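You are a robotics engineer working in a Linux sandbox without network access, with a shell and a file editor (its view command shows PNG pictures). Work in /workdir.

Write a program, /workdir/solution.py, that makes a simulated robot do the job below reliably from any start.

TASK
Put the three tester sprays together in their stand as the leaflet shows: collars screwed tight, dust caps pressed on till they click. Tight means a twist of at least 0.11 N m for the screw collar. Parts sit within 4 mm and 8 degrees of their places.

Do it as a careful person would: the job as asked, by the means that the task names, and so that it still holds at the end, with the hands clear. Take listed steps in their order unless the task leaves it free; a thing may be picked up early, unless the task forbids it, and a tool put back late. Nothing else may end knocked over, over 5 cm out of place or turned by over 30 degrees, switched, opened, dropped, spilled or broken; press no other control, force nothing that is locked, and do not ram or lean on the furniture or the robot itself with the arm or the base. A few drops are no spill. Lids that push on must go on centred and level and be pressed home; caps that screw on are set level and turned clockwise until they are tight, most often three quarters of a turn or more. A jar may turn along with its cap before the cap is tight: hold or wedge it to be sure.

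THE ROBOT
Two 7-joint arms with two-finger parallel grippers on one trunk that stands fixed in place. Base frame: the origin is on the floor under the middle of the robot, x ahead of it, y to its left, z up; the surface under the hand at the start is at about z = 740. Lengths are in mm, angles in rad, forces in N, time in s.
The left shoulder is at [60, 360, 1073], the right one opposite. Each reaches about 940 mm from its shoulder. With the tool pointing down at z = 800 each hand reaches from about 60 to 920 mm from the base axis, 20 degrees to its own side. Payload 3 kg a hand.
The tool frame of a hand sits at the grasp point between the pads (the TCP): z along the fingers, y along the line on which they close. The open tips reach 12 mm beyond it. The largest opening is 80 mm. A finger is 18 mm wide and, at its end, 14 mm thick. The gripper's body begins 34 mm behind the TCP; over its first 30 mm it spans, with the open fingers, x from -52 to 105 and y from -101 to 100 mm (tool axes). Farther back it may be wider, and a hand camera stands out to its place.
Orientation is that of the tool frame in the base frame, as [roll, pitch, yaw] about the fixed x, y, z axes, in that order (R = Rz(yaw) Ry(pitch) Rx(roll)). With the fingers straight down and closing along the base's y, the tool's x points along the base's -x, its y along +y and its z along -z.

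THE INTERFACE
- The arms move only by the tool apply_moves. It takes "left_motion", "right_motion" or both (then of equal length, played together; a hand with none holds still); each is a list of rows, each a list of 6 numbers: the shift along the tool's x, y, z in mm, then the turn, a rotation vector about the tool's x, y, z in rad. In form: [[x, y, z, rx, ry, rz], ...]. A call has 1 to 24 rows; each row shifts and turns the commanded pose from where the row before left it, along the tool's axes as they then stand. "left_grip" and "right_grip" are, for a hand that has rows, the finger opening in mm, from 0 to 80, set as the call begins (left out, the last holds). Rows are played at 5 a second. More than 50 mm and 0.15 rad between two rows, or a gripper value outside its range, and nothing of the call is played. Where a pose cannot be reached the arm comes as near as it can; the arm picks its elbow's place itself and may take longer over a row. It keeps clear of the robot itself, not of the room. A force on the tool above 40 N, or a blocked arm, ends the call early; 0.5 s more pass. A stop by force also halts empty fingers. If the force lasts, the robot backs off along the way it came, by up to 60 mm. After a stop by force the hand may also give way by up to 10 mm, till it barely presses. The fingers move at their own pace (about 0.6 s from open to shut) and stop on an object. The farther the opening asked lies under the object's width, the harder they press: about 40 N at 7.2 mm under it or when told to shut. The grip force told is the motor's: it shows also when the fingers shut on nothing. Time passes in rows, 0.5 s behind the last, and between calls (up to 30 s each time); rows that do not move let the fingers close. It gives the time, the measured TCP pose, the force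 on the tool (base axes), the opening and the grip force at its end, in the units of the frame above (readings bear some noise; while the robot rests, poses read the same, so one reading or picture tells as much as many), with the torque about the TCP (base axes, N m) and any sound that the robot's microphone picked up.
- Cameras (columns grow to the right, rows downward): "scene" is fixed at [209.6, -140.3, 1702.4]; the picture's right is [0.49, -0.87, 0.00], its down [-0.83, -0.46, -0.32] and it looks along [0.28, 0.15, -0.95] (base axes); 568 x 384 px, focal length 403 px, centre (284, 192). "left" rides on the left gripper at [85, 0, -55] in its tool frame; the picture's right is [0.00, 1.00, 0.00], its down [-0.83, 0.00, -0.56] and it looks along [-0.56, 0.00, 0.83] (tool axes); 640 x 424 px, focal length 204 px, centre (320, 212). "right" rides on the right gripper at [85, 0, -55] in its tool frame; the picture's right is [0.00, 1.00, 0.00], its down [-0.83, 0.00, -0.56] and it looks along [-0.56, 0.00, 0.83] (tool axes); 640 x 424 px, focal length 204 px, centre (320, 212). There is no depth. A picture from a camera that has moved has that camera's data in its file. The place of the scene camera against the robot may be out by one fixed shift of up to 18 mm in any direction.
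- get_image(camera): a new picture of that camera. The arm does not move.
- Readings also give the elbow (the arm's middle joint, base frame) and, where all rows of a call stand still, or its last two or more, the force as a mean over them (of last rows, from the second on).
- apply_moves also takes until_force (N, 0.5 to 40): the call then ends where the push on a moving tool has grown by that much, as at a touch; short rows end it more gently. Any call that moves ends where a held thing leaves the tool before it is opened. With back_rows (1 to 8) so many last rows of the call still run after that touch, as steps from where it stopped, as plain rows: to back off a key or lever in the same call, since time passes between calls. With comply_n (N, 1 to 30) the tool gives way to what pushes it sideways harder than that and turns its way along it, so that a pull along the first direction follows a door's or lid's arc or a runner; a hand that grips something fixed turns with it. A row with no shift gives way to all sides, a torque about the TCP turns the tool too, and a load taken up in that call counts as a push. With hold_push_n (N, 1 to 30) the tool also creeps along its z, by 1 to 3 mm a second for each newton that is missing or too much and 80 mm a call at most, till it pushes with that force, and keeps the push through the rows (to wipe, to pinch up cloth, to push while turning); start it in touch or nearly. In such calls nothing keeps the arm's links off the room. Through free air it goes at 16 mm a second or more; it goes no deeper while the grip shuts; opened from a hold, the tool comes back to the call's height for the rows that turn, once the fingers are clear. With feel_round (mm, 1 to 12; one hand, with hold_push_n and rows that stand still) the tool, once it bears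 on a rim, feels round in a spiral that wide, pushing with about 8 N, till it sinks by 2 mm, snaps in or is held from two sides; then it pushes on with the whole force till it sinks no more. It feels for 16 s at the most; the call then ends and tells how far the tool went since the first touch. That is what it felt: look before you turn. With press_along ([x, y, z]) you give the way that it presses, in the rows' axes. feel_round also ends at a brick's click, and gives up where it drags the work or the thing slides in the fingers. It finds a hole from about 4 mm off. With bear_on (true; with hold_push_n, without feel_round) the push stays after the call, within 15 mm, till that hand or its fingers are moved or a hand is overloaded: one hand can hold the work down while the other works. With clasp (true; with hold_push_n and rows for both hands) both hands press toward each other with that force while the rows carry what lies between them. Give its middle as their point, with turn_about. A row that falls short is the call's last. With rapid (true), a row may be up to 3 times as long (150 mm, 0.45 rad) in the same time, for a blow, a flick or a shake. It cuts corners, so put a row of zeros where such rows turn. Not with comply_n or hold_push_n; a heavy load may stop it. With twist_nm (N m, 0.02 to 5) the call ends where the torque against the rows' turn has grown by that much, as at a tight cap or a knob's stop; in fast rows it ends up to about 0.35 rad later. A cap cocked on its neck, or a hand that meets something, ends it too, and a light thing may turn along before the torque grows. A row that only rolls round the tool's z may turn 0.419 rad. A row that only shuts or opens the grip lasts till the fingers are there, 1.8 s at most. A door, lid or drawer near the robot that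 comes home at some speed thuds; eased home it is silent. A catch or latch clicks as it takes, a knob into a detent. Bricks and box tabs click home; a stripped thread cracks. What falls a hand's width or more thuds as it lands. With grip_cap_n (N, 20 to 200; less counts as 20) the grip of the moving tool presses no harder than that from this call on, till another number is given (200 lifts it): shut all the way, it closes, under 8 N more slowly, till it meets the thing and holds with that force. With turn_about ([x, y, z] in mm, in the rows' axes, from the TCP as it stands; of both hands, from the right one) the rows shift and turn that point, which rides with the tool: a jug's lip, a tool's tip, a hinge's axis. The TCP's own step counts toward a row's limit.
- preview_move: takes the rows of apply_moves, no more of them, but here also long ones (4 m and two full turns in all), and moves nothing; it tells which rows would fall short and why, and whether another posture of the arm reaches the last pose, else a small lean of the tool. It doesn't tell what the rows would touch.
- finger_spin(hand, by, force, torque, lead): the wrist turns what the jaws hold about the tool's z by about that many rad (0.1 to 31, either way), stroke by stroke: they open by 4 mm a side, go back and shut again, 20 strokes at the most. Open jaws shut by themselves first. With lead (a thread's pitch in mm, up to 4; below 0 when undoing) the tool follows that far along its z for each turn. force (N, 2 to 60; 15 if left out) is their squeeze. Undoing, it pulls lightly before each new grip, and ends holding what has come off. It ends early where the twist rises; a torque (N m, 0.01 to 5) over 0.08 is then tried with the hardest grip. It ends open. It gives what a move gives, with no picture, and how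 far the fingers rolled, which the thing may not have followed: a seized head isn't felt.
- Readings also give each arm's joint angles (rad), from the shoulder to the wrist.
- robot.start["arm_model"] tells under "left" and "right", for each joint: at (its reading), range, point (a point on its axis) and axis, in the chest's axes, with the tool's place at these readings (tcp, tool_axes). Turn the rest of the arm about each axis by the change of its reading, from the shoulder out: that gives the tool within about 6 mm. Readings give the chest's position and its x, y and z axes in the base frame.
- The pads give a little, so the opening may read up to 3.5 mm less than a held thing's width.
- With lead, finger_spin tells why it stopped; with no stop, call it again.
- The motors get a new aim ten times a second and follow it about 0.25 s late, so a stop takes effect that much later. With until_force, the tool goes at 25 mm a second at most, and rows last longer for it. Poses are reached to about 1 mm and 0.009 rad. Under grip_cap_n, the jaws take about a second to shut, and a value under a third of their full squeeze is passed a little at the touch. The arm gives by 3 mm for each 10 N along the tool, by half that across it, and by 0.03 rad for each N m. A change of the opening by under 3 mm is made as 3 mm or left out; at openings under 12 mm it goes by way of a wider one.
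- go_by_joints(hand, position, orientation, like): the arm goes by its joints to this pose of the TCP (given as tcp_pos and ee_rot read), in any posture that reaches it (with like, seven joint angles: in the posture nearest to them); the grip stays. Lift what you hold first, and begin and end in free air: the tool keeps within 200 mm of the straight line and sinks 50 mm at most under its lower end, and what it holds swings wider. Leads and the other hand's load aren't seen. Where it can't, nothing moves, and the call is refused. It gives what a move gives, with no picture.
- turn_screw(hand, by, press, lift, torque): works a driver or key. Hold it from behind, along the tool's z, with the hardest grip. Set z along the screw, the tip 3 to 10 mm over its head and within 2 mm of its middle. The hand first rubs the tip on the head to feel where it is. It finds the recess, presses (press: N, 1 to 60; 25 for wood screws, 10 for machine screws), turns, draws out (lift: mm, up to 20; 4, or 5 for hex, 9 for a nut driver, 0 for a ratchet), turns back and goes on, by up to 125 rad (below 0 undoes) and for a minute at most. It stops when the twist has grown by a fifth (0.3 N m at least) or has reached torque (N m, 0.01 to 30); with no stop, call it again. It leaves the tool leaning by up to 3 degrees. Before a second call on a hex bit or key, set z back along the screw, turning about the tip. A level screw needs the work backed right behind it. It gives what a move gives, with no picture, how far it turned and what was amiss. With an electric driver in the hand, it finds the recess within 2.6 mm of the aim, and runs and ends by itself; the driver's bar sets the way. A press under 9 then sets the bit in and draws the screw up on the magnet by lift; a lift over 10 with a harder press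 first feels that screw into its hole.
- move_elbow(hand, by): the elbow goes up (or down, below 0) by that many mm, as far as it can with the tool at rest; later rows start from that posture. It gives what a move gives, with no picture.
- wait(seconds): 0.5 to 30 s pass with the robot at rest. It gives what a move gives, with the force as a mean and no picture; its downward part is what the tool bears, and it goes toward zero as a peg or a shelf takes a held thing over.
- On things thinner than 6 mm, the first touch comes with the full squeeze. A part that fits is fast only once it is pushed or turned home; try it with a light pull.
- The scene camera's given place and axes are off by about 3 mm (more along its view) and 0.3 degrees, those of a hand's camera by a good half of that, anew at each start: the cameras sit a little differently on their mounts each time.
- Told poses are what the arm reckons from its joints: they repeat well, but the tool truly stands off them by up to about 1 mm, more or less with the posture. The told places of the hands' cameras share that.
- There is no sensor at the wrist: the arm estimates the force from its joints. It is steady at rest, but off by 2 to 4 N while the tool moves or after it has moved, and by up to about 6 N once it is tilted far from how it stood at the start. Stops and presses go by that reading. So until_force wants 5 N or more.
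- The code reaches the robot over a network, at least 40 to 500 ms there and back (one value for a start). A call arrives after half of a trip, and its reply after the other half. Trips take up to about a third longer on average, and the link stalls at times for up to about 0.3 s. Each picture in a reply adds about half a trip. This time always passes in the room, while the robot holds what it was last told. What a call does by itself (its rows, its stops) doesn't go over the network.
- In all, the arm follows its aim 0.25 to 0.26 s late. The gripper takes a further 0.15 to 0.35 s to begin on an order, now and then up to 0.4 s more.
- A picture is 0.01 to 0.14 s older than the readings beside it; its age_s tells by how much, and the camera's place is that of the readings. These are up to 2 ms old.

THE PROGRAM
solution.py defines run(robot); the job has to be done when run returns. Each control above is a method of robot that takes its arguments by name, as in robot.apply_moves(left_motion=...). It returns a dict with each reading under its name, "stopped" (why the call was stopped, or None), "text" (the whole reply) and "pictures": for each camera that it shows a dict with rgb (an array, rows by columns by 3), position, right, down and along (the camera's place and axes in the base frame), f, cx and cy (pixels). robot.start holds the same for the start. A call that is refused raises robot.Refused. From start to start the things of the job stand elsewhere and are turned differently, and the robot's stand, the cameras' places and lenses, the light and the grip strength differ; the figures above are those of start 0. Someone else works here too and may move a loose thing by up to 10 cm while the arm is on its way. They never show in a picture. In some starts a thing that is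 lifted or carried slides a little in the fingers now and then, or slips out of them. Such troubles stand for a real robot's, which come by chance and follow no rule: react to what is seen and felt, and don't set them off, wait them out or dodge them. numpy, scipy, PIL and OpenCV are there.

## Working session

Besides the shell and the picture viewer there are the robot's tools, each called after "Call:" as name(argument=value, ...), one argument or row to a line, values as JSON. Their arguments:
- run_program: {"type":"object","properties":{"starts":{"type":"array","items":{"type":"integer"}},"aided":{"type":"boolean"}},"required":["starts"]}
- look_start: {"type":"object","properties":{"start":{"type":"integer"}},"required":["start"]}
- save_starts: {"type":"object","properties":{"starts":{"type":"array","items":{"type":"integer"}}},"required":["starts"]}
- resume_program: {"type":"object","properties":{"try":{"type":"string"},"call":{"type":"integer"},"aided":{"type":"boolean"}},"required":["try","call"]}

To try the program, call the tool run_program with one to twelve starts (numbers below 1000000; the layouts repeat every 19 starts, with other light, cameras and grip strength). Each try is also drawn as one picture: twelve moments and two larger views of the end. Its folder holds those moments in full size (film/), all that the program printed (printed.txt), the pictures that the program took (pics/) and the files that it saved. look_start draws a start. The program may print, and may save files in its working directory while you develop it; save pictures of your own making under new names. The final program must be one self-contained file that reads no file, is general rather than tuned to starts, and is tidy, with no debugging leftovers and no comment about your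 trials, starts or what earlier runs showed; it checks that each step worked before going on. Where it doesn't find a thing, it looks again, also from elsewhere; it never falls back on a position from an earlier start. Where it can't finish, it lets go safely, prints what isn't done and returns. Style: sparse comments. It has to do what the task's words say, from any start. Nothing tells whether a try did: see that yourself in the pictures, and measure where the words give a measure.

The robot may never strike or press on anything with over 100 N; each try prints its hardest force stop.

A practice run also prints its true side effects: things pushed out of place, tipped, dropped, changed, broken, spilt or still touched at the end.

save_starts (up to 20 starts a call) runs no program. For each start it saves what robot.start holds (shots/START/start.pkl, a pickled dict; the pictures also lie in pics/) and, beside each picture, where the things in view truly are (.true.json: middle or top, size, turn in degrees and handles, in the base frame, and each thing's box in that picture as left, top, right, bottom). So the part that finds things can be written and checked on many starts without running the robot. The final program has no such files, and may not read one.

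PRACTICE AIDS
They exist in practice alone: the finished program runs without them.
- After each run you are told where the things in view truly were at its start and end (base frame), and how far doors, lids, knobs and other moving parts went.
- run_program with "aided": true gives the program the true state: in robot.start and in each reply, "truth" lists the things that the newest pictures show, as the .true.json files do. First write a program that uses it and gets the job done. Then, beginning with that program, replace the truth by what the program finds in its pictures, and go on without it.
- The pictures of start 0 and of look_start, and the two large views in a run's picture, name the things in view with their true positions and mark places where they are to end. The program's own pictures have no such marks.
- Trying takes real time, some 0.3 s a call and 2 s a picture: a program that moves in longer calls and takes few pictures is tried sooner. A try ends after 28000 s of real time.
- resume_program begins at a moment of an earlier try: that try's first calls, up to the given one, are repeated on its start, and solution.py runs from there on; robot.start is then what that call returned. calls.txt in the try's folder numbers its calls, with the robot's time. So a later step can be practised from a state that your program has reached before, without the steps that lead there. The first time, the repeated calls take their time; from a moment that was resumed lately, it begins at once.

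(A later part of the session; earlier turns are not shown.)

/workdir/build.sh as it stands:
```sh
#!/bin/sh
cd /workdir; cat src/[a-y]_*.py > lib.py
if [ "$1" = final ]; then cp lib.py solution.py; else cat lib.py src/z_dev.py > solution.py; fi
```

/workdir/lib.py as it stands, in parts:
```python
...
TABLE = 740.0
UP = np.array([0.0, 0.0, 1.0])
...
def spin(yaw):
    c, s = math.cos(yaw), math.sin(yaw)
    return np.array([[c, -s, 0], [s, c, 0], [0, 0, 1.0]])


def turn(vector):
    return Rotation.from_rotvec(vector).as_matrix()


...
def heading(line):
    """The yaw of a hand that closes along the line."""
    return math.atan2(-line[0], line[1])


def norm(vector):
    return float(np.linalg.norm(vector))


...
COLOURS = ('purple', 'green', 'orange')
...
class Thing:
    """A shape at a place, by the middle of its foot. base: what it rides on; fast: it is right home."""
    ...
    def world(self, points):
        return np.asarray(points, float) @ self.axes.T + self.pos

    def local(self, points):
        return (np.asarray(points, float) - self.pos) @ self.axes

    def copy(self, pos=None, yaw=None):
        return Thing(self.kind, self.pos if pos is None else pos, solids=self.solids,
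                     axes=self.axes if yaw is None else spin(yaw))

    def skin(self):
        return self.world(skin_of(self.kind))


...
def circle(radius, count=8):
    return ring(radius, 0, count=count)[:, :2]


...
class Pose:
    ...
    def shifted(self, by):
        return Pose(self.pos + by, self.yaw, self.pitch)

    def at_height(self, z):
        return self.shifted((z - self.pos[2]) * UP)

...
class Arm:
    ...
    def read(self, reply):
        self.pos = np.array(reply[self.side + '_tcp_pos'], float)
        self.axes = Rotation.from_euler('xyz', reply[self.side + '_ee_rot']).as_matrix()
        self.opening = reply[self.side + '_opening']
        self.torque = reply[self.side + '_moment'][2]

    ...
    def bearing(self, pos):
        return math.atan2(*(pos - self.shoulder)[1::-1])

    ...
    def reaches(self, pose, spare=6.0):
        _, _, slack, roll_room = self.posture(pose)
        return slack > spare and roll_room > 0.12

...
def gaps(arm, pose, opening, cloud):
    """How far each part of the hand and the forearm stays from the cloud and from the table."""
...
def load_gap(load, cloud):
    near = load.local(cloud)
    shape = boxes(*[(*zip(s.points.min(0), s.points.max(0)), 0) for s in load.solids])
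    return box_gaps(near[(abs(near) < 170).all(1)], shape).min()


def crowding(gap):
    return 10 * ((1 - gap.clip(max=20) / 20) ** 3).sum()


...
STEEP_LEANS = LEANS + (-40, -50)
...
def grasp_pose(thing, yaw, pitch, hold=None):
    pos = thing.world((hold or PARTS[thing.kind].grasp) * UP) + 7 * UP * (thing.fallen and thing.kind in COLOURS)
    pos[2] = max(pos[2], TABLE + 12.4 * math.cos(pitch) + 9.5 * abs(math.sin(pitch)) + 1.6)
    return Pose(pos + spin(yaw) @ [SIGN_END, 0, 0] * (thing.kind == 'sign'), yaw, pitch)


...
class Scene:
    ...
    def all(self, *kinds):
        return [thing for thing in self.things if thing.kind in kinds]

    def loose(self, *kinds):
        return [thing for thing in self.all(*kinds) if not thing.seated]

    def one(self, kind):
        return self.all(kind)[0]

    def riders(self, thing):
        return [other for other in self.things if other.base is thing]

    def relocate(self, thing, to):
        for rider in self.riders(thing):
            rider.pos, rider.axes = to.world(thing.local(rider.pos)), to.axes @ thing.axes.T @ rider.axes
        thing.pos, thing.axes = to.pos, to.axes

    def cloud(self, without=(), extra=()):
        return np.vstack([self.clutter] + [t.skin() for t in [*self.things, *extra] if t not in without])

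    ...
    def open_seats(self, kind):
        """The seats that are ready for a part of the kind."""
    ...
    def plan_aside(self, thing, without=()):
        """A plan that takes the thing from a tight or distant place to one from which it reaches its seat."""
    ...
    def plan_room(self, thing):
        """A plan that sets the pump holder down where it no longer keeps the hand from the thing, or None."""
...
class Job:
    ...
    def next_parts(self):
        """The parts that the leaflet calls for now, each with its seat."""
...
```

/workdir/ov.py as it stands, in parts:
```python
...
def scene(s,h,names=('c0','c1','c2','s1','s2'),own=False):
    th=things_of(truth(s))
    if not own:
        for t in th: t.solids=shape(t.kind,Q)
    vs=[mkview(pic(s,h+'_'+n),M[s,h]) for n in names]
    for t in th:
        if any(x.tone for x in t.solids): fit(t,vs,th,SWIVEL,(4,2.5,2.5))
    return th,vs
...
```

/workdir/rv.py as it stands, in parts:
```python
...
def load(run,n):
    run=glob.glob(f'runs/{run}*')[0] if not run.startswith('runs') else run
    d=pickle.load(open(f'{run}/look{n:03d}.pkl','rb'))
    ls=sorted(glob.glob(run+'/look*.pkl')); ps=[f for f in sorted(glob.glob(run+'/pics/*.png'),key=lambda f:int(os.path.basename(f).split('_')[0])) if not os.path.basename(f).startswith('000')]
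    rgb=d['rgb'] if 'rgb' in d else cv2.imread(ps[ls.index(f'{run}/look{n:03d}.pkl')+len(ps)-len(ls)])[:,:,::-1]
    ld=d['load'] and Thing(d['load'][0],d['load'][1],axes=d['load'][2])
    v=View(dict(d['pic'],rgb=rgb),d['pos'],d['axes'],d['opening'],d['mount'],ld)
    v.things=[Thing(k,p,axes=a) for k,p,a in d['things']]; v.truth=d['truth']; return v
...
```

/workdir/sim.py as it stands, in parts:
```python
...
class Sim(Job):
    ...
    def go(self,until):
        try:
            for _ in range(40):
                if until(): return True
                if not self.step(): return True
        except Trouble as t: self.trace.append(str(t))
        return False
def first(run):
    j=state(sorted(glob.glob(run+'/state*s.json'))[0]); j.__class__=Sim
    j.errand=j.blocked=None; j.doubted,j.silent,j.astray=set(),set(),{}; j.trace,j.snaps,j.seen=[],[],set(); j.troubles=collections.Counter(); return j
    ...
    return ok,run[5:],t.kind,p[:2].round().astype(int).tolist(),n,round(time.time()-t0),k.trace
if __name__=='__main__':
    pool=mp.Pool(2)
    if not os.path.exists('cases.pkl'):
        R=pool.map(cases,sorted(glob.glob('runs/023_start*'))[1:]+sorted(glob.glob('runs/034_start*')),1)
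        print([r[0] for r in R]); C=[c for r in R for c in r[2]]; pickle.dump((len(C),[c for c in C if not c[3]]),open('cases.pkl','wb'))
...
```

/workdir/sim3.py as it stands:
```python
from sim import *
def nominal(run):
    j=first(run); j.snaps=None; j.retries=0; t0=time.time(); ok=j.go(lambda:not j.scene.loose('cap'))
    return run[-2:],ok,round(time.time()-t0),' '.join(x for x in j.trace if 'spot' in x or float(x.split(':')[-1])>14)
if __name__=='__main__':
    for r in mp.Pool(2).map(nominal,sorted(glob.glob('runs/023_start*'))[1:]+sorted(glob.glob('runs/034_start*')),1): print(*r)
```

View /workdir/v/a.png

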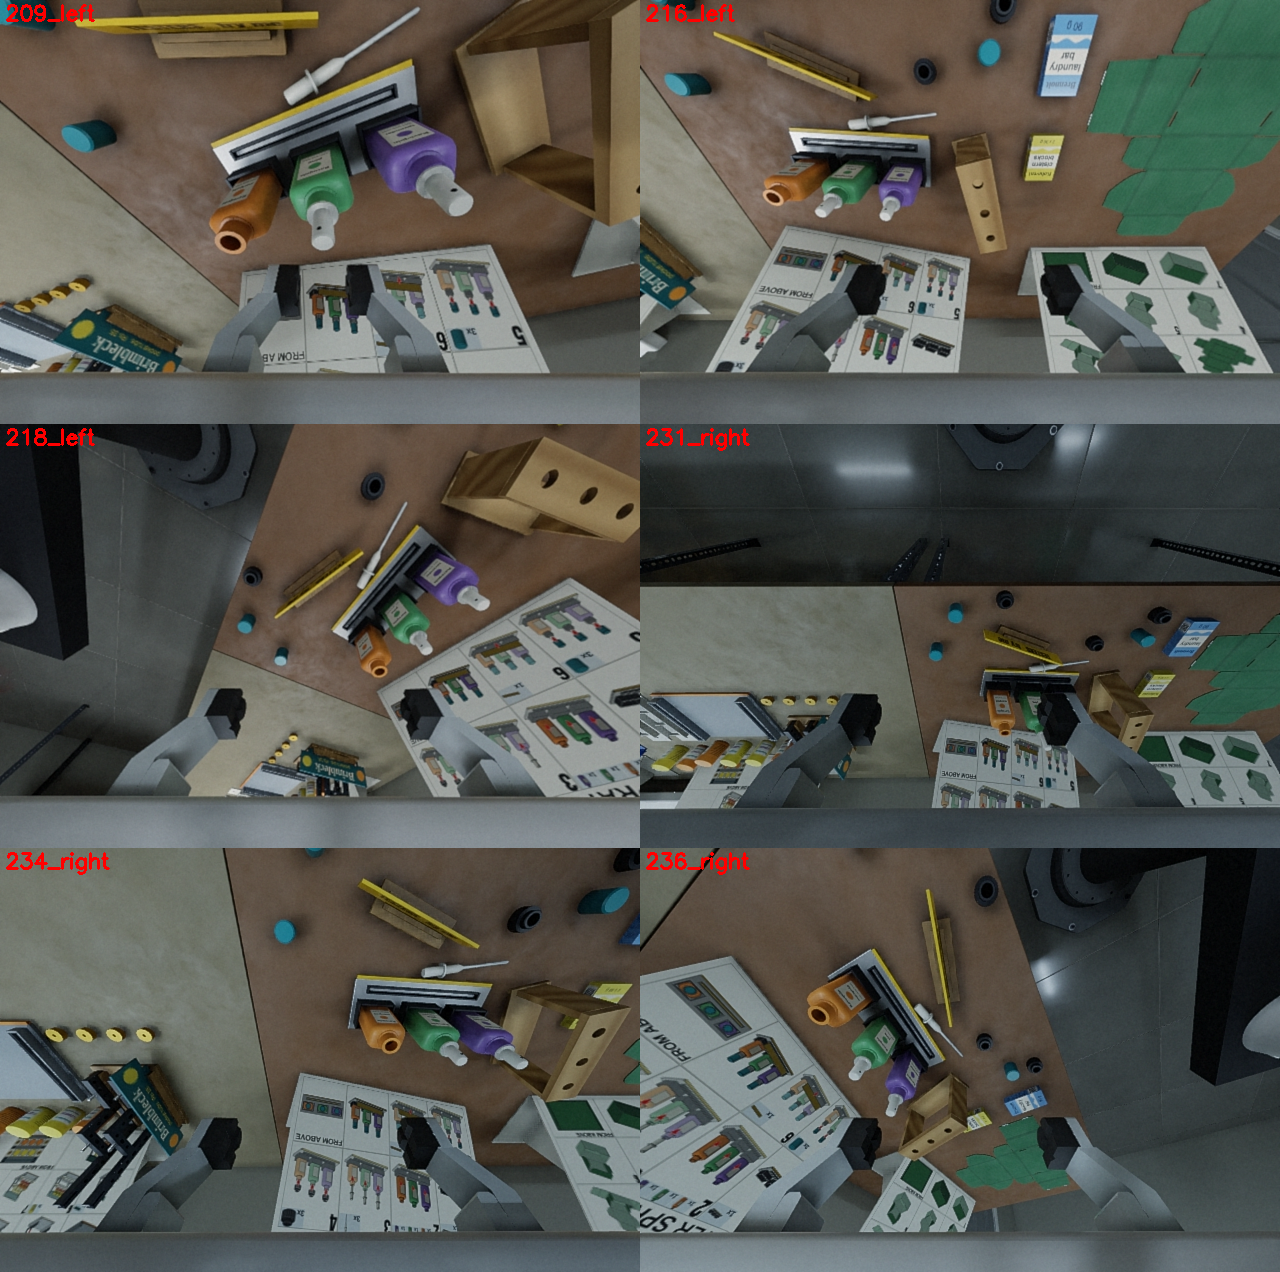

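```bash
cd /workdir && cat st.py; sed -n 1,201p src/c_search.py | grep -n "BULKS\|def " ; sed -n '/^BULKS/,$p' src/c_search.py; cat exp_drop.py | head -60
```

```text
# load a saved state offline
from lib import *
import lib,json,time,sys
def state(path):
    d=json.load(open(path)); j=Job.__new__(Job); arms=[]
    for side,e in zip(('right','left'),d['arms']):
        a=Arm.__new__(Arm); a.side,a.sign=side,1 if side=='left' else -1
        a.shoulder,a.roll_range,a.mount,a.parked,a.clicks,a.grasp=np.array(e['shoulder']),e['rr'],np.array(e['mount']),e['parked'],0,None
        a.aim=Pose(*e['aim']); a.pos,a.axes,a.opening=a.aim.pos,a.aim.axes,40; arms.append(a)
    j.arms=arms; j.scene=Scene(arms); T=j.scene.things
    def mk(e):
        t=Thing(e[0],e[1],axes=np.array(e[2])); t.index,t.fast=e[4],e[5]; t.solids=t.solids[:e[6]]; return t
    T+=[mk(e) for e in d['things']]
    for t,e in zip(T,d['things']): t.base=None if e[3] is None else T[e[3]]
    j.scene.clutter=np.array(d['clutter'],float).reshape(-1,3); j.scene.homes={k:mk(e) for k,e in d['homes'].items()}
    return j
def show(p): return 'NONE' if p is None else f"{p.arm.side[0]} cost {p.cost:.0f} pick {math.degrees(p.pick.yaw):.0f}/{math.degrees(p.pick.pitch):.0f} place {math.degrees(p.place.yaw):.0f}/{math.degrees(p.place.pitch):.0f} to {p.goal.pos.round()}"
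5:def spots(xs, ys):
9:def table_grid(xs, ys):
13:def circle(radius, count=8):
17:def round_pattern(tone, height, radius):
52:def candidates(kind, views, known, area=BENCH, count=6):
85:def moves_of(thing):
89:def search(kind, count, views, known, area=BENCH):
111:BULKS = {**dict.fromkeys(COLOURS, (55, 118)), 'pump': (110, 138), 'collar': (12, 24), 'cap': (16, 32)}
114:def blobs(kind, views, known, area):
136:        near = np.linalg.norm(grid - grid[peak], axis=-1) < 15 + BULKS[kind][1] / 2
143:def attitudes(kind, blob):
156:def hollow(thing, views):
159:    top = BULKS[thing.kind][1]
166:def search_fallen(kind, views, known, guess=None):
168:    middle, found = BULKS[kind][0] * UP, []
191:def find_clutter(views, known):
BULKS = {**dict.fromkeys(COLOURS, (55, 118)), 'pump': (110, 138), 'collar': (12, 24), 'cap': (16, 32)}


def blobs(kind, views, known, area):
    """Clouds of points in space at which the pictures agree on the kind's colour."""
    tone = SHAPES[kind][0].tone
    spans = [np.arange(*span, 4.0) for span in area] + [TABLE + np.arange(6, 190, 6.0)]
    grid = np.stack(np.meshgrid(*spans, indexing='ij'), -1)
    plain = tone in ('white', 'black')
    alike = [t for t in known if t.kind in (kind, 'leaflet') or plain and t.kind != 'pump holder']
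    votes = 0
    for view in views:
        mask = view.tones[tone] * ~view.cover(alike, grow=1)
        if kind in COLOURS:
            # The label counts too.
            for contour in cv2.findContours(np.uint8(mask), cv2.RETR_EXTERNAL, cv2.CHAIN_APPROX_SIMPLE)[0]:
                cv2.fillConvexPoly(mask, cv2.convexHull(contour), 1)
        floor = cv2.dilate(cv2.blur(mask, (61, 61)), np.ones((41, 41))) > 0.45 if plain else False
        vote = np.where(floor, -0.3, np.where(mask > 0, 1, -1.0 * ~view.cover(known, grow=2)))
        votes += sample(np.float32(vote * view.open), view.project(grid).reshape(len(grid), -1, 2))
    votes = ndimage.gaussian_filter(votes.reshape(grid.shape[:3]), (1, 1, 0.5)) * (1 - (spans[2] - TABLE) / 500)
    for _ in range(8):
        peak = np.unravel_index(votes.argmax(), votes.shape)
        if votes[peak] < 0.7:
            return
        near = np.linalg.norm(grid - grid[peak], axis=-1) < 15 + BULKS[kind][1] / 2
        patches, _ = ndimage.label(near & (votes > 0.55 * votes[peak]))
        blob = patches == patches[peak]
        yield grid[blob]
        votes[ndimage.binary_dilation(blob, iterations=4)] = -9


def attitudes(kind, blob):
    """The ways in which a thing of the kind could fill the blob."""
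    axis = np.linalg.eigh(np.cov(blob.T, bias=True))[1][:, 2]
    yaw, tilt = math.atan2(axis[1], axis[0]), math.acos(np.clip(axis[2], -1, 1))
    if kind in ('cap', 'collar'):
        ways = [(0, 0), (0, math.pi)] + [(yaw + more, math.pi / 2) for more in np.arange(8) * math.pi / 4]
    else:
        back = yaw + math.pi
        ways = [(yaw, 0), (yaw, tilt), (back, math.pi - tilt), (yaw, math.pi / 2), (back, math.pi / 2)]
    rolls = (0, math.pi / 2) if kind in COLOURS else (0,)
    return [spin(yaw) @ turn([0, tilt, 0]) @ spin(roll) for yaw, tilt in ways for roll in rolls]


def hollow(thing, views):
    """Whether the upper end of a standing cap or collar is its wide open one, which is shaded inside."""
    radius, dim, least = (12, 0.5, 0.6) if thing.kind == 'collar' else (9.5, 0.8, 0.3)
    top = BULKS[thing.kind][1]
    disc = thing.world(np.vstack([ring(r, top, count=int(3 * r)) for r in np.arange(1, radius + 3)]))
    inside = np.linalg.norm((disc - thing.pos)[:, :2], axis=1) < radius
    lights = [sample(view.rgb.max(-1), view.project(disc)[None])[0] for view in views]
    return min((light[inside] < dim * np.percentile(light, 90)).mean() for light in lights) > least


def search_fallen(kind, views, known, guess=None):
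    """A thing of the kind in whatever attitude the pictures show it, near the guess if there is one; or None."""
    middle, found = BULKS[kind][0] * UP, []
    area = [(at - 70, at + 70) for at in guess.world(middle)[:2]] if guess else BENCH
    trials = [Thing(kind, blob.mean(0) - axes @ middle, axes=axes)
              for blob in blobs(kind, views, known, area) for axes in attitudes(kind, blob)]
    for thing in trials + [guess.copy()] if guess else trials:
        thing.pos[2] += max(0, TABLE - thing.skin()[:, 2].min())
        match = fit(thing, views, known, TUMBLE, (12, 8, 5, 2.5, 2.5), middle)
        if match.points > 40 and match.share > 0.45 and thing.skin()[:, 2].min() > TABLE - 14:
            found.append((match.merit, thing))
    if not found:
        return None
    thing = max(found, key=lambda entry: entry[0])[1]
    if thing.axes[2, 2] > 0.99 or kind in ('cap', 'collar') and abs(thing.axes[2, 2]) > 0.9:
        thing = Thing(kind, thing.world(middle) - middle, thing.yaw)
        fit(thing, views, known, moves_of(thing) + shifts(8 * UP))
        if kind in ('cap', 'collar') and hollow(thing, views):
            thing = Thing(kind, thing.world(2 * middle), axes=turn([math.pi, 0, 0]))
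            fit(thing, views, known, SLIDE + shifts(8 * UP))
        over = thing.skin()[:, 2].min() - TABLE
        thing.pos[2] -= over * (over < 7)
    return thing


def find_clutter(views, known):
    """Points on all that is neither bare table nor known: small patches are low things, wide ones flat or floor."""
    cells = table_grid(np.arange(200, 1000, 6.0), np.arange(-480, 620, 6.0))
    bare = seen = 0
    for view in views:
        clear, pixels = view.open * ~view.cover(known, grow=4), view.project(cells)
        bare, seen = bare + sample(view.tones['table'] * clear, pixels), seen + sample(clear, pixels)
    taken = cv2.morphologyEx(np.uint8((seen > 0.5) & (bare < 0.3 * seen)), cv2.MORPH_OPEN, np.ones((4, 4)))
    _, patches, sizes, _ = cv2.connectedComponentsWithStats(taken)
    cells[..., 2] += np.where(sizes[patches, cv2.CC_STAT_AREA] > 1000, -3, 19)
    return cells[(taken > 0) & (np.indices(taken.shape).sum(0) % 2 == 0)]
def run(robot):
    robot=_Robot(robot); job=_S['job']=Job(robot); sc=job.scene
    rng=np.random.default_rng(int(abs(robot.start['left_tcp_pos'][0]*1000+robot.start['pictures']['left']['rgb'].sum())))
    job.survey(); grip=job.grip; dropped=[]
    def drop(thing,goal):
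        plan=sc.plan(thing,goal)
        if not plan: return False
        def g(plan): grip(plan); _arm_drop(plan.arm,int(rng.integers(0,17))+4*(thing.kind=='pump'))
        job.grip=g
        try: job.carry(plan)
        except Trouble: job.withdraw()
        job.grip=grip; plan.arm.__dict__.pop('follow',None); sc.things.remove(thing); dropped.append(thing.kind); return True
    try:
        for _ in range(2):
            t,g=job.next_parts()[0]; p=sc.plan(t,g)
            if p: job.carry(p)
        idx=[t.index for t in sc.all(*COLOURS) if t.seated] or [1]
        for kind in ('pump','collar','cap'):
            n=0
            for t in sc.loose(kind):
                if n<2: n+=drop(t,sc.seat(kind,idx[n%len(idx)]))
        t,g=job.next_parts()[0]; drop(t,g)
        log('FINAL SURVEY'); seen={}
        views=job.look_around(((400, 170, 0), (660, 170, 0), (560, 0, -1.05)))
        for v in views:
            for t in _pickle.load(open(f'look{v.n:03d}.pkl','rb'))['truth']:
                k=_KIND.get(t['name']) or ('spray bottle' in t['name'] and t['name'].split()[0])
                c=np.array(t['centre'])
                if k in dropped and not any(o.kind==k and norm(o.pos[:2]-c[:2])<4 and t['tilt']<5 for o in sc.things): seen[tuple(t['centre'])]=(k,t)
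        log('DROPPED',dropped)
        for c,(k,t) in seen.items():
            log('AT',k,t['centre'],'tilt',t['tilt'],'yaw',t['yaw'],t['foot_top_z'])
            if c[2]<700 or not 330<c[0]<860: continue
            arm=job.arms[c[1]>0]; p=Pose((c[0],c[1],max(t['foot_top_z'][1]+60,850)),arm.bearing(np.array(c))/2)
            cloud=sc.cloud()
            while gaps(arm,p,80,cloud).min()<14 and p.pos[2]<1000: p=p.shifted(10*UP)
            try:
                a=job.look_from(arm,job.vantage(arm,p),80); b=job.look_from(arm,p); log('CLOSE',k,list(c),a.n,b.n)
            except Trouble as e: log(e); job.withdraw()
    except Exception: log(_tb.format_exc())
    log('END real %.0f'%(_time.time()-_S['t0']))
```

```bash
cd /workdir && grep -H "AT pump" runs/*/log.txt | sed 's#runs/##; s#/log.txt:# #' | cut -c1-150; echo; grep -H "FALLEN pump" runs/*/log.txt | sed 's#runs/##; s#/log.txt:# #' | awk '{if($1!=p) print; p=$1}' | cut -c1-150
cat > sim4.py <<'E'
# plan-level: a pump lies at random near its way from the holder to the bottle
from sim import *
def lying(mid,yaw):
    axes=spin(yaw)@turn([0,math.pi/2-0.082,0]); t=Thing('pump',np.r_[mid,TABLE]-axes@(69*UP),axes=axes); t.pos[2]+=TABLE-t.skin()[:,2].min(); return t
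def cases(run):
    rng=np.random.default_rng(int(run.split('start')[1])); j=first(run); j.snaps=None; j.retries=0; out=[]
    for n in (3,2,1):
        j.go(lambda:not j.scene.loose(*COLOURS) and 'pump holder' not in j.scene.homes and len(j.scene.loose('pump'))<=n)
        plan=min([j.scene.plan(t,s) for t,s in j.next_parts()],key=cost_of)
        if not plan or plan.thing.kind!='pump': continue
        for _ in range(5):
            k=copy.deepcopy(j); sc=k.scene; i=j.scene.things.index(plan.thing); t=sc.things[i]; cloud=sc.cloud([t])
            for _ in range(200):
                u=rng.random(); yaw=rng.random()*6.28
                tip=(plan.thing.pos*u+plan.goal.pos*(1-u))[:2]+rng.normal(0,40,2)
                p=lying(tip+30*spin(yaw)[:2,0],yaw)
                if load_gap(p,cloud)>0.5: break
            else: continue
            t.base=None; sc.relocate(t,p); k.trace=[]; out.append((run,k,i))
    return out
def solve(c):
    run,k,i=c; k=copy.deepcopy(k); k.__class__=Sim; t=k.scene.things[i]; st=k.scene.one('stand'); p=st.local(t.world(109*UP)); d=t.axes[:,2]@st.axes; t0=time.time()
    def done(): return t.seated
    ok=k.go(done)
    return ok,run[5:],p[:2].round().astype(int).tolist(),round(math.degrees(math.atan2(d[1],d[0]))),round(time.time()-t0),k.trace
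if __name__=='__main__':
    pool=mp.Pool(2)
    if not os.path.exists('cases4.pkl'):
        R=pool.map(cases,sorted(glob.glob('runs/023_start*'))[1:]+sorted(glob.glob('runs/034_start*')),1)
        pickle.dump([c for r in R for c in r],open('cases4.pkl','wb'))
    C=pickle.load(open('cases4.pkl','rb')); ix=list(range(len(C)))
    if len(sys.argv)>1: ix=pickle.load(open('bad4.pkl','rb'))
    R=pool.map(solve,[C[i] for i in ix],1); bad=[i for i,r in zip(ix,R) if not r[0]]
    if len(sys.argv)==1: pickle.dump(bad,open('bad4.pkl','wb'))
    print(len(C),'cases',len(bad),'failed','max t',max(r[4] for r in R))
    print(' '.join(f'{i}:{r[1][-2:]}{r[2]}@{r[3]}'.replace(', ',',') for i,r in zip(ix,R) if not r[0]))
E
export OMP_NUM_THREADS=1; ./build.sh final >/dev/null; time timeout 560 python3 sim4.py
```

```text
021_start19 #142 270s AT pump [535.0, 83.0, 752.0] tilt 90 yaw -64.00 [738.0, 765.0]
021_start19 #147 282s AT pump [690.0, 176.0, 752.0] tilt 91 yaw 32.00 [738.0, 765.0]
021_start20 #117 193s AT pump [736.0, 105.0, 748.0] tilt 85 yaw -99.00 [726.0, 770.0]
021_start20 #122 204s AT pump [726.0, -64.0, 789.0] tilt 119 yaw 116.00 [744.0, 833.0]
021_start21 #143 294s AT pump [673.0, 102.0, 823.0] tilt 0 yaw -143.00 [754.0, 892.0]
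021_start21 #147 303s AT pump [805.0, 9.0, 748.0] tilt 85 yaw -168.00 [728.0, 768.0]
021_start22 #159 344s AT pump [712.0, 0.0, 829.0] tilt 0 yaw -27.00 [760.0, 898.0]
021_start22 #163 353s AT pump [716.0, -79.0, 864.0] tilt 11 yaw -67.00 [793.0, 934.0]
021_start25 #154 259s AT pump [510.0, 315.0, 823.0] tilt 0 yaw -79.00 [754.0, 892.0]
021_start25 #158 266s AT pump [530.0, 237.0, 752.0] tilt 90 yaw -41.00 [738.0, 766.0]
021_start27 #144 280s AT pump [640.0, 43.0, 752.0] tilt 90 yaw -111.00 [738.0, 766.0]
021_start27 #148 289s AT pump [790.0, -73.0, 748.0] tilt 85 yaw 19.00 [728.0, 768.0]

025_start0 #204 470s   FALLEN pump 6 [693.7 237.9 743.6] tilt 86 TRUE[4.2 -12.2 -0.8] dyaw -15.2 tilt 85
025_start10 #126 300s   FALLEN pump 6 [599.3 142.4 809.5] tilt 43 TRUE[0.8 -0.2 -0.1] dyaw 42.5 tilt 42
025_start6 #187 382s   FALLEN pump 6 [503.8 231.9 744.1] tilt 85 TRUE[0.1 0.4 -2.0] dyaw -49.4 tilt 85
026_start6 #171 353s   FALLEN pump 6 [965.6 -590.4 790.1] tilt 86 TRUE[-316.3 847.8 28.1] dyaw 8.3 tilt 0
027_start6 #171 353s   FALLEN pump 6 [684.3 -44.0 743.0] tilt 85 TRUE[-1.5 -0.6 -1.0] dyaw 42.0 tilt 85
real	9m20.030s
user	0m1.868s
sys	0m0.447s
```

```bash
cd /workdir && ls -la cases4.pkl; pkill -f sim4.py; python3 - <<'E'
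s=open('sim4.py').read()
s=s.replace("""    def done(): return t.seated
    ok=k.go(done)
""","""    sc=k.scene; plan=sc.plan_aside(t); ok=bool(plan) or bool(sc.plan(t,sc.open_seats('pump')[0])); how='seat' if not plan or plan.goal.seated else 'lay'
    if not ok and sc.plan_room(t): ok=True; how='room'
    print(ok,how,run[5:],p[:2].round(),round(time.time()-t0),file=sys.stderr,flush=True)
""")
open('sim4.py','w').write(s)
E
export OMP_NUM_THREADS=1; nohup python3 sim4.py > sim4.out 2> sim4.err &
sleep 100; cd /workdir; wc -l sim4.err; tail -30 sim4.err; sed -n 195,225p runs/047_start98/calls.txt; cat res.sh
```

```text
-rw-r--r-- 1 agent agent 112800935 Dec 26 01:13 cases4.pkl
91 sim4.err
True seat 023_start36 [ -70. -141.] 0
True seat 023_start36 [-222.  -92.] 0
True room 023_start36 [-128.  -57.] 3
False seat 023_start36 [-148.  114.] 1
False seat 023_start36 [ 66. 139.] 1
True room 023_start36 [-124.   71.] 3
False seat 023_start36 [-211.   50.] 3
False seat 023_start36 [ 41. -65.] 4
False seat 023_start36 [-91. 126.] 1
False seat 023_start36 [97. 97.] 1
False seat 023_start36 [ 42. 126.] 1
False seat 023_start36 [-177.  135.] 1
False seat 023_start36 [-304.   58.] 1
False seat 023_start36 [27. 77.] 1
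False seat 023_start37 [-142.   -8.] 4
False seat 023_start37 [-133.   37.] 3
True seat 023_start37 [-151. -192.] 0
True seat 023_start37 [-188. -120.] 0
True room 023_start37 [-251.  -65.] 2
False seat 023_start37 [-166.   93.] 2
True room 023_start37 [-243.   -7.] 2
False seat 023_start37 [-138.  -24.] 4
True room 023_start37 [-151.  -78.] 4
True lay 023_start37 [-288. -104.] 1
False seat 023_start37 [-31.  70.] 2
False seat 023_start37 [-54.  87.] 3
False seat 023_start37 [43. 60.] 3
False seat 023_start37 [-32.  89.] 3
False seat 023_start37 [-215.  159.] 1
True seat 023_start38 [136. 220.] 0
195 432.2 s apply_moves
196 434.9 s apply_moves
197 435.1 s get_image
198 437.8 s apply_moves
199 438.0 s get_image
200 440.9 s apply_moves
201 441.1 s get_image
202 445.1 s apply_moves
203 448.3 s apply_moves
204 448.5 s get_image
205 451.0 s apply_moves
206 451.2 s get_image
207 454.0 s apply_moves
208 454.3 s get_image
209 460.6 s apply_moves
210 461.6 s apply_moves
211 462.9 s apply_moves
212 465.6 s apply_moves
213 465.8 s get_image
214 468.3 s apply_moves
215 468.5 s get_image
216 471.4 s apply_moves
217 471.6 s get_image
218 475.6 s apply_moves
219 478.8 s apply_moves
220 479.0 s get_image
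221 481.7 s apply_moves
222 481.9 s get_image
223 484.8 s apply_moves
224 485.0 s get_image
225 491.4 s apply_moves
#!/bin/sh
# res.sh statefile [extra python]: dev build that resumes from that state
./build.sh; (echo "RESUME=__import__('json').loads(r'''$(cat $1)''')"; echo "$2") >> solution.py
```

```bash
cd /workdir && sleep 200; cat sim4.out | cut -c1-200; wc -l sim4.err; cut -d' ' -f1,2 sim4.err | sort | uniq -c
```

```text
285 cases 149 failed max t 5
3:32[-46,119]@48 6:32[-80,76]@10 10:32[-64,78]@7 11:32[87,83]@17 12:32[-129,2]@-82 13:32[-141,95]@57 14:32[-103,65]@38 17:33[-225,47]@101 21:33[-75,-68]@-174 22:33[-7,86]@3 23:33[-123,116]@163 24:33[-
285 sim4.err
    149 False seat
     27 True lay
     77 True room
     32 True seat
```

```bash
cd /workdir && cat > pl4.py <<'E'
from sim4 import *
C=pickle.load(open('cases4.pkl','rb')); bad=set(pickle.load(open(sys.argv[1] if len(sys.argv)>1 else 'bad4.pkl','rb')))
im=np.full((700,1000,3),255,np.uint8); px=lambda p:(int(600+1.4*p[0]),int(380-1.4*p[1]))
cv2.rectangle(im,px((-115,-47)),px((115,47)),(0,0,0),2)
for n,(run,k,i) in enumerate(C):
    sc=k.scene; st=sc.one('stand'); t=sc.things[i]
    if n%15==0:
        h=sc.one('pump holder'); cv2.polylines(im,[np.array([px(st.local(h.world([x,y,0]))) for x,y in((-20,-78),(20,-78),(20,78),(-20,78))])],True,(160,200,220),1)
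        for l in sc.all('leaflet'): cv2.line(im,*[px(st.local(l.world([x,-6,0]))) for x in(-215,215)],(200,200,200),1)
    col=(0,0,255) if n in bad else (0,170,0)
    a,b=px(st.local(t.world(70*UP))),px(st.local(t.world(128*UP))); cv2.line(im,a,b,col,1); cv2.circle(im,b,3,col,-1)
cv2.imwrite('v/a.png',im)
E
OMP_NUM_THREADS=1 python3 pl4.py; cp bad4.pkl bad4_047.pkl
```

```text
(no output)
```

View /workdir/v/a.png

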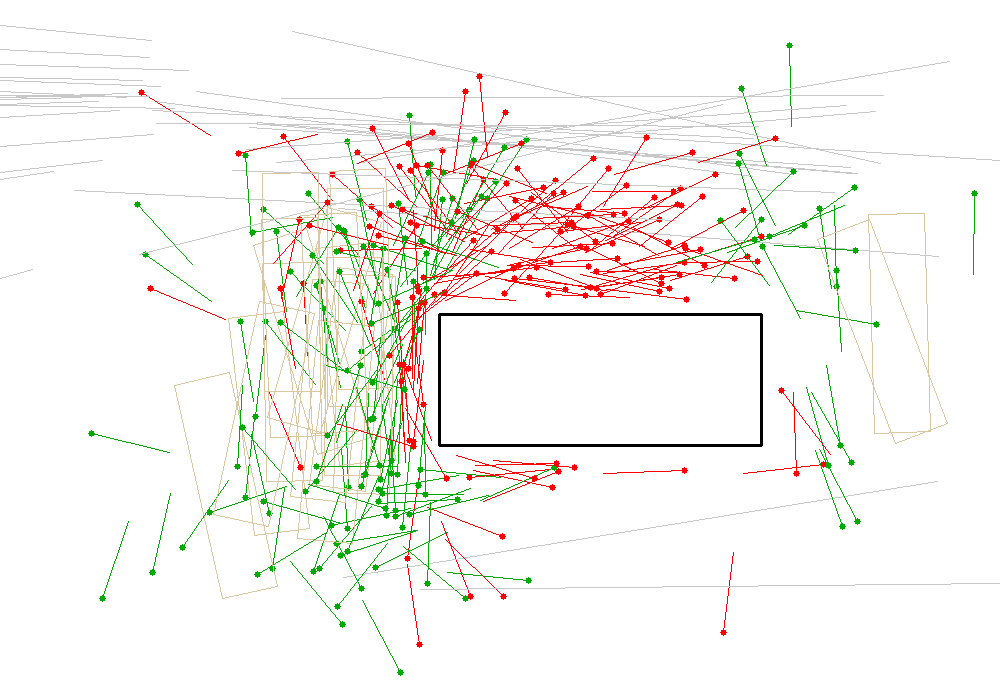

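```bash
cd /workdir && cat > sim5.py <<'E'
from sim4 import *
def picks(sc,t,cloud,mode,holds,opening,pitches=STEEP_LEANS,m=3.5):
    out=[]; cloud=cloud[np.linalg.norm(cloud[:,:2]-t.pos[:2],axis=1)<420]
    a=t.axes[:,2]; base=heading(a)+(0 if mode=='along' else math.pi/2)
    for arm,h,pitch,k in itertools.product(sc.arms,holds,np.radians(pitches),range(-2,3)):
        yaw=base+k*math.pi
        if abs(yaw-arm.bearing(t.pos))>3.8: continue
        p=grasp_pose(t,yaw,pitch,h)
        if mode=='along': p=p.at_height(TABLE+17+12.4*math.cos(pitch))
        if not(arm.reaches(p) and arm.reaches(p.shifted(60*UP))): continue
        g=gaps(arm,p,opening,cloud)
        if g[:6].min()>1.5 and g[6:].min()>m: out.append((crowding(g),arm.side[0],h,round(math.degrees(pitch))))
    return out
def f(c):
    run,k,i=c; sc=k.scene; t=sc.things[i]; h=sc.one('pump holder'); r=[]
    for cloud in (sc.cloud([t]),sc.cloud([t,h,*sc.riders(h)])):
        r+=[bool(picks(sc,t,cloud,'across',(90,100,128),28)),bool(picks(sc,t,cloud,'across',(10,30,50,70),18)),bool(picks(sc,t,cloud,'along',(109,),12))]
    return r
if __name__=='__main__':
    C=pickle.load(open('cases4.pkl','rb')); ix=pickle.load(open('bad4_047.pkl','rb'))
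    R=np.array(mp.Pool(2).map(f,[C[i] for i in ix],1))
    print(len(R),'old/tube/pinch',R[:,:3].sum(0),'no holder',R[:,3:].sum(0),'any',R[:,:3].any(1).sum(),R.any(1).sum(),'old+tube',R[:,[3,4]].any(1).sum(),'old+pinch',R[:,[3,5]].any(1).sum())
    pickle.dump([i for i,r in zip(ix,R) if not r.any()],open('bad5.pkl','wb'))
E
export OMP_NUM_THREADS=1; time python3 sim5.py; python3 pl4.py bad5.pkl
```

```text
149 old/tube/pinch [ 0 16 35] no holder [15 67 68] any 45 89 old+tube 68 old+pinch 71
real	2m53.870s
user	5m40.420s
sys	0m0.263s
```

View /workdir/v/a.png

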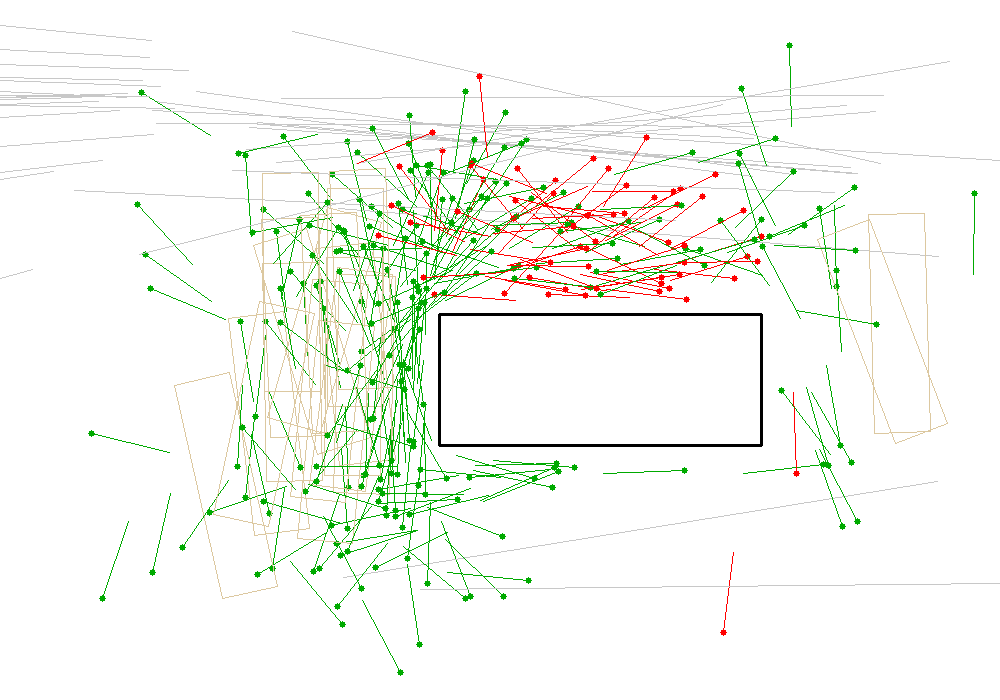

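```bash
cd /workdir && cat ed.py; export OMP_NUM_THREADS=1; (time python3 sim3.py > sim3_047.txt) 2>&1 | grep real; grep -n "width\|fills\|twist" src/[b-f]*.py | grep -v "^src/e_plan.py:6[0-9]"; sed -n 85,88p src/c_search.py; grep -n "TUMBLE =" -A1 src/*.py
```

```text
def sub(path, old, new, n=1):
    path='src/'+{'A':'a_geometry','V':'b_vision','S':'c_search','R':'d_arm','P':'e_plan','J':'f_job','Z':'z_dev'}[path]+'.py'
    s=open(path).read(); assert s.count(old)>=1, (path, old[:70]); open(path,'w').write(s.replace(old,new,n))
def between(path, start, end, new):
    path='src/'+{'A':'a_geometry','V':'b_vision','S':'c_search','R':'d_arm','P':'e_plan','J':'f_job','Z':'z_dev'}[path]+'.py'
    s=open(path).read(); a=s.index(start); b=s.index(end,a) if end else len(s); open(path,'w').write(s[:a]+new+s[b:])
real	4m48.922s
src/d_arm.py:43:        self.twist = math.atan2(level[1, 0], level[0, 0])
src/d_arm.py:50:        inside = Pose(pos, 0, self.pitch).axes.T @ spin(self.twist)
src/d_arm.py:204:        return PARTS[self.grasp.thing.kind].fills(self.opening, self.grasp.twist)
src/e_plan.py:70:    def fills(self, opening, twist):
src/e_plan.py:71:        return abs(opening - self.width(twist)) < min(4, self.width(twist) / 2)
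src/e_plan.py:101:def free_width(thing, twist):
src/e_plan.py:102:    return PARTS[thing.kind].width(twist) + (6 if thing.kind == 'sign' else 9)
src/e_plan.py:105:def open_width(thing, twist):
src/e_plan.py:107:        return free_width(thing, twist) + 8 * (not thing.seated)
src/e_plan.py:108:    return PARTS[thing.kind].width(twist) + (14 if thing.fallen else 22)
src/e_plan.py:118:    for twist, laps in itertools.product(np.arange(count) * 2 * math.pi / count, (-1, 0, 1)):
src/e_plan.py:119:        line = thing.axes @ spin(twist)[:, 1]
src/e_plan.py:123:        if abs(line[2]) > slant or abs(facing) > 3.8 or part.width(twist) > 60 or \
src/e_plan.py:126:        gap = gaps(arm, pose, (free_width if placing else open_width)(thing, twist), cloud)
src/e_plan.py:246:                             + wrong_turn_cost(goal, place.yaw + grasp.twist), pick, place)
src/e_plan.py:257:        rated = [(cost + wrong_turn_cost(goal, pose.yaw + grasp.twist) + 0.3 * abs(pose.yaw - arm.aim.yaw)
src/f_job.py:278:        twist, clearance = heading(line), 55 if thing.fallen else part.height - part.grasp + 21
src/f_job.py:285:        views = [self.look_from(arm, self.vantage(arm, pose(clearance)), open_width(thing, twist))]
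src/f_job.py:294:        if not part.fills(arm.opening, twist):
src/f_job.py:300:            arm.grasp.twist = wrap(round(arm.grasp.twist / (math.pi / 2)) * math.pi / 2)
src/f_job.py:330:        twist, stroke = yaw - goal.yaw, part.stroke if goal.seated else 20
src/f_job.py:334:            return arm.grasp.pose_for(goal.pos + offset, yaw + wrap(goal.yaw + twist - yaw))
src/f_job.py:419:        arm.set_grip(free_width(thing, grasp.twist))
src/f_job.py:443:                stopped = arm.follow(stroke(before - low - WIND), twist_nm=0.3)
def moves_of(thing):
    return SLIDE if thing.kind in ('cap', 'collar', 'pump') and abs(thing.axes[2, 2]) > 0.99 else SWIVEL


src/b_vision.py:196:TUMBLE = SWIVEL + shifts(8 * UP) + turns((0.2, 0, 0), (0, 0.2, 0))
src/b_vision.py-197-
```

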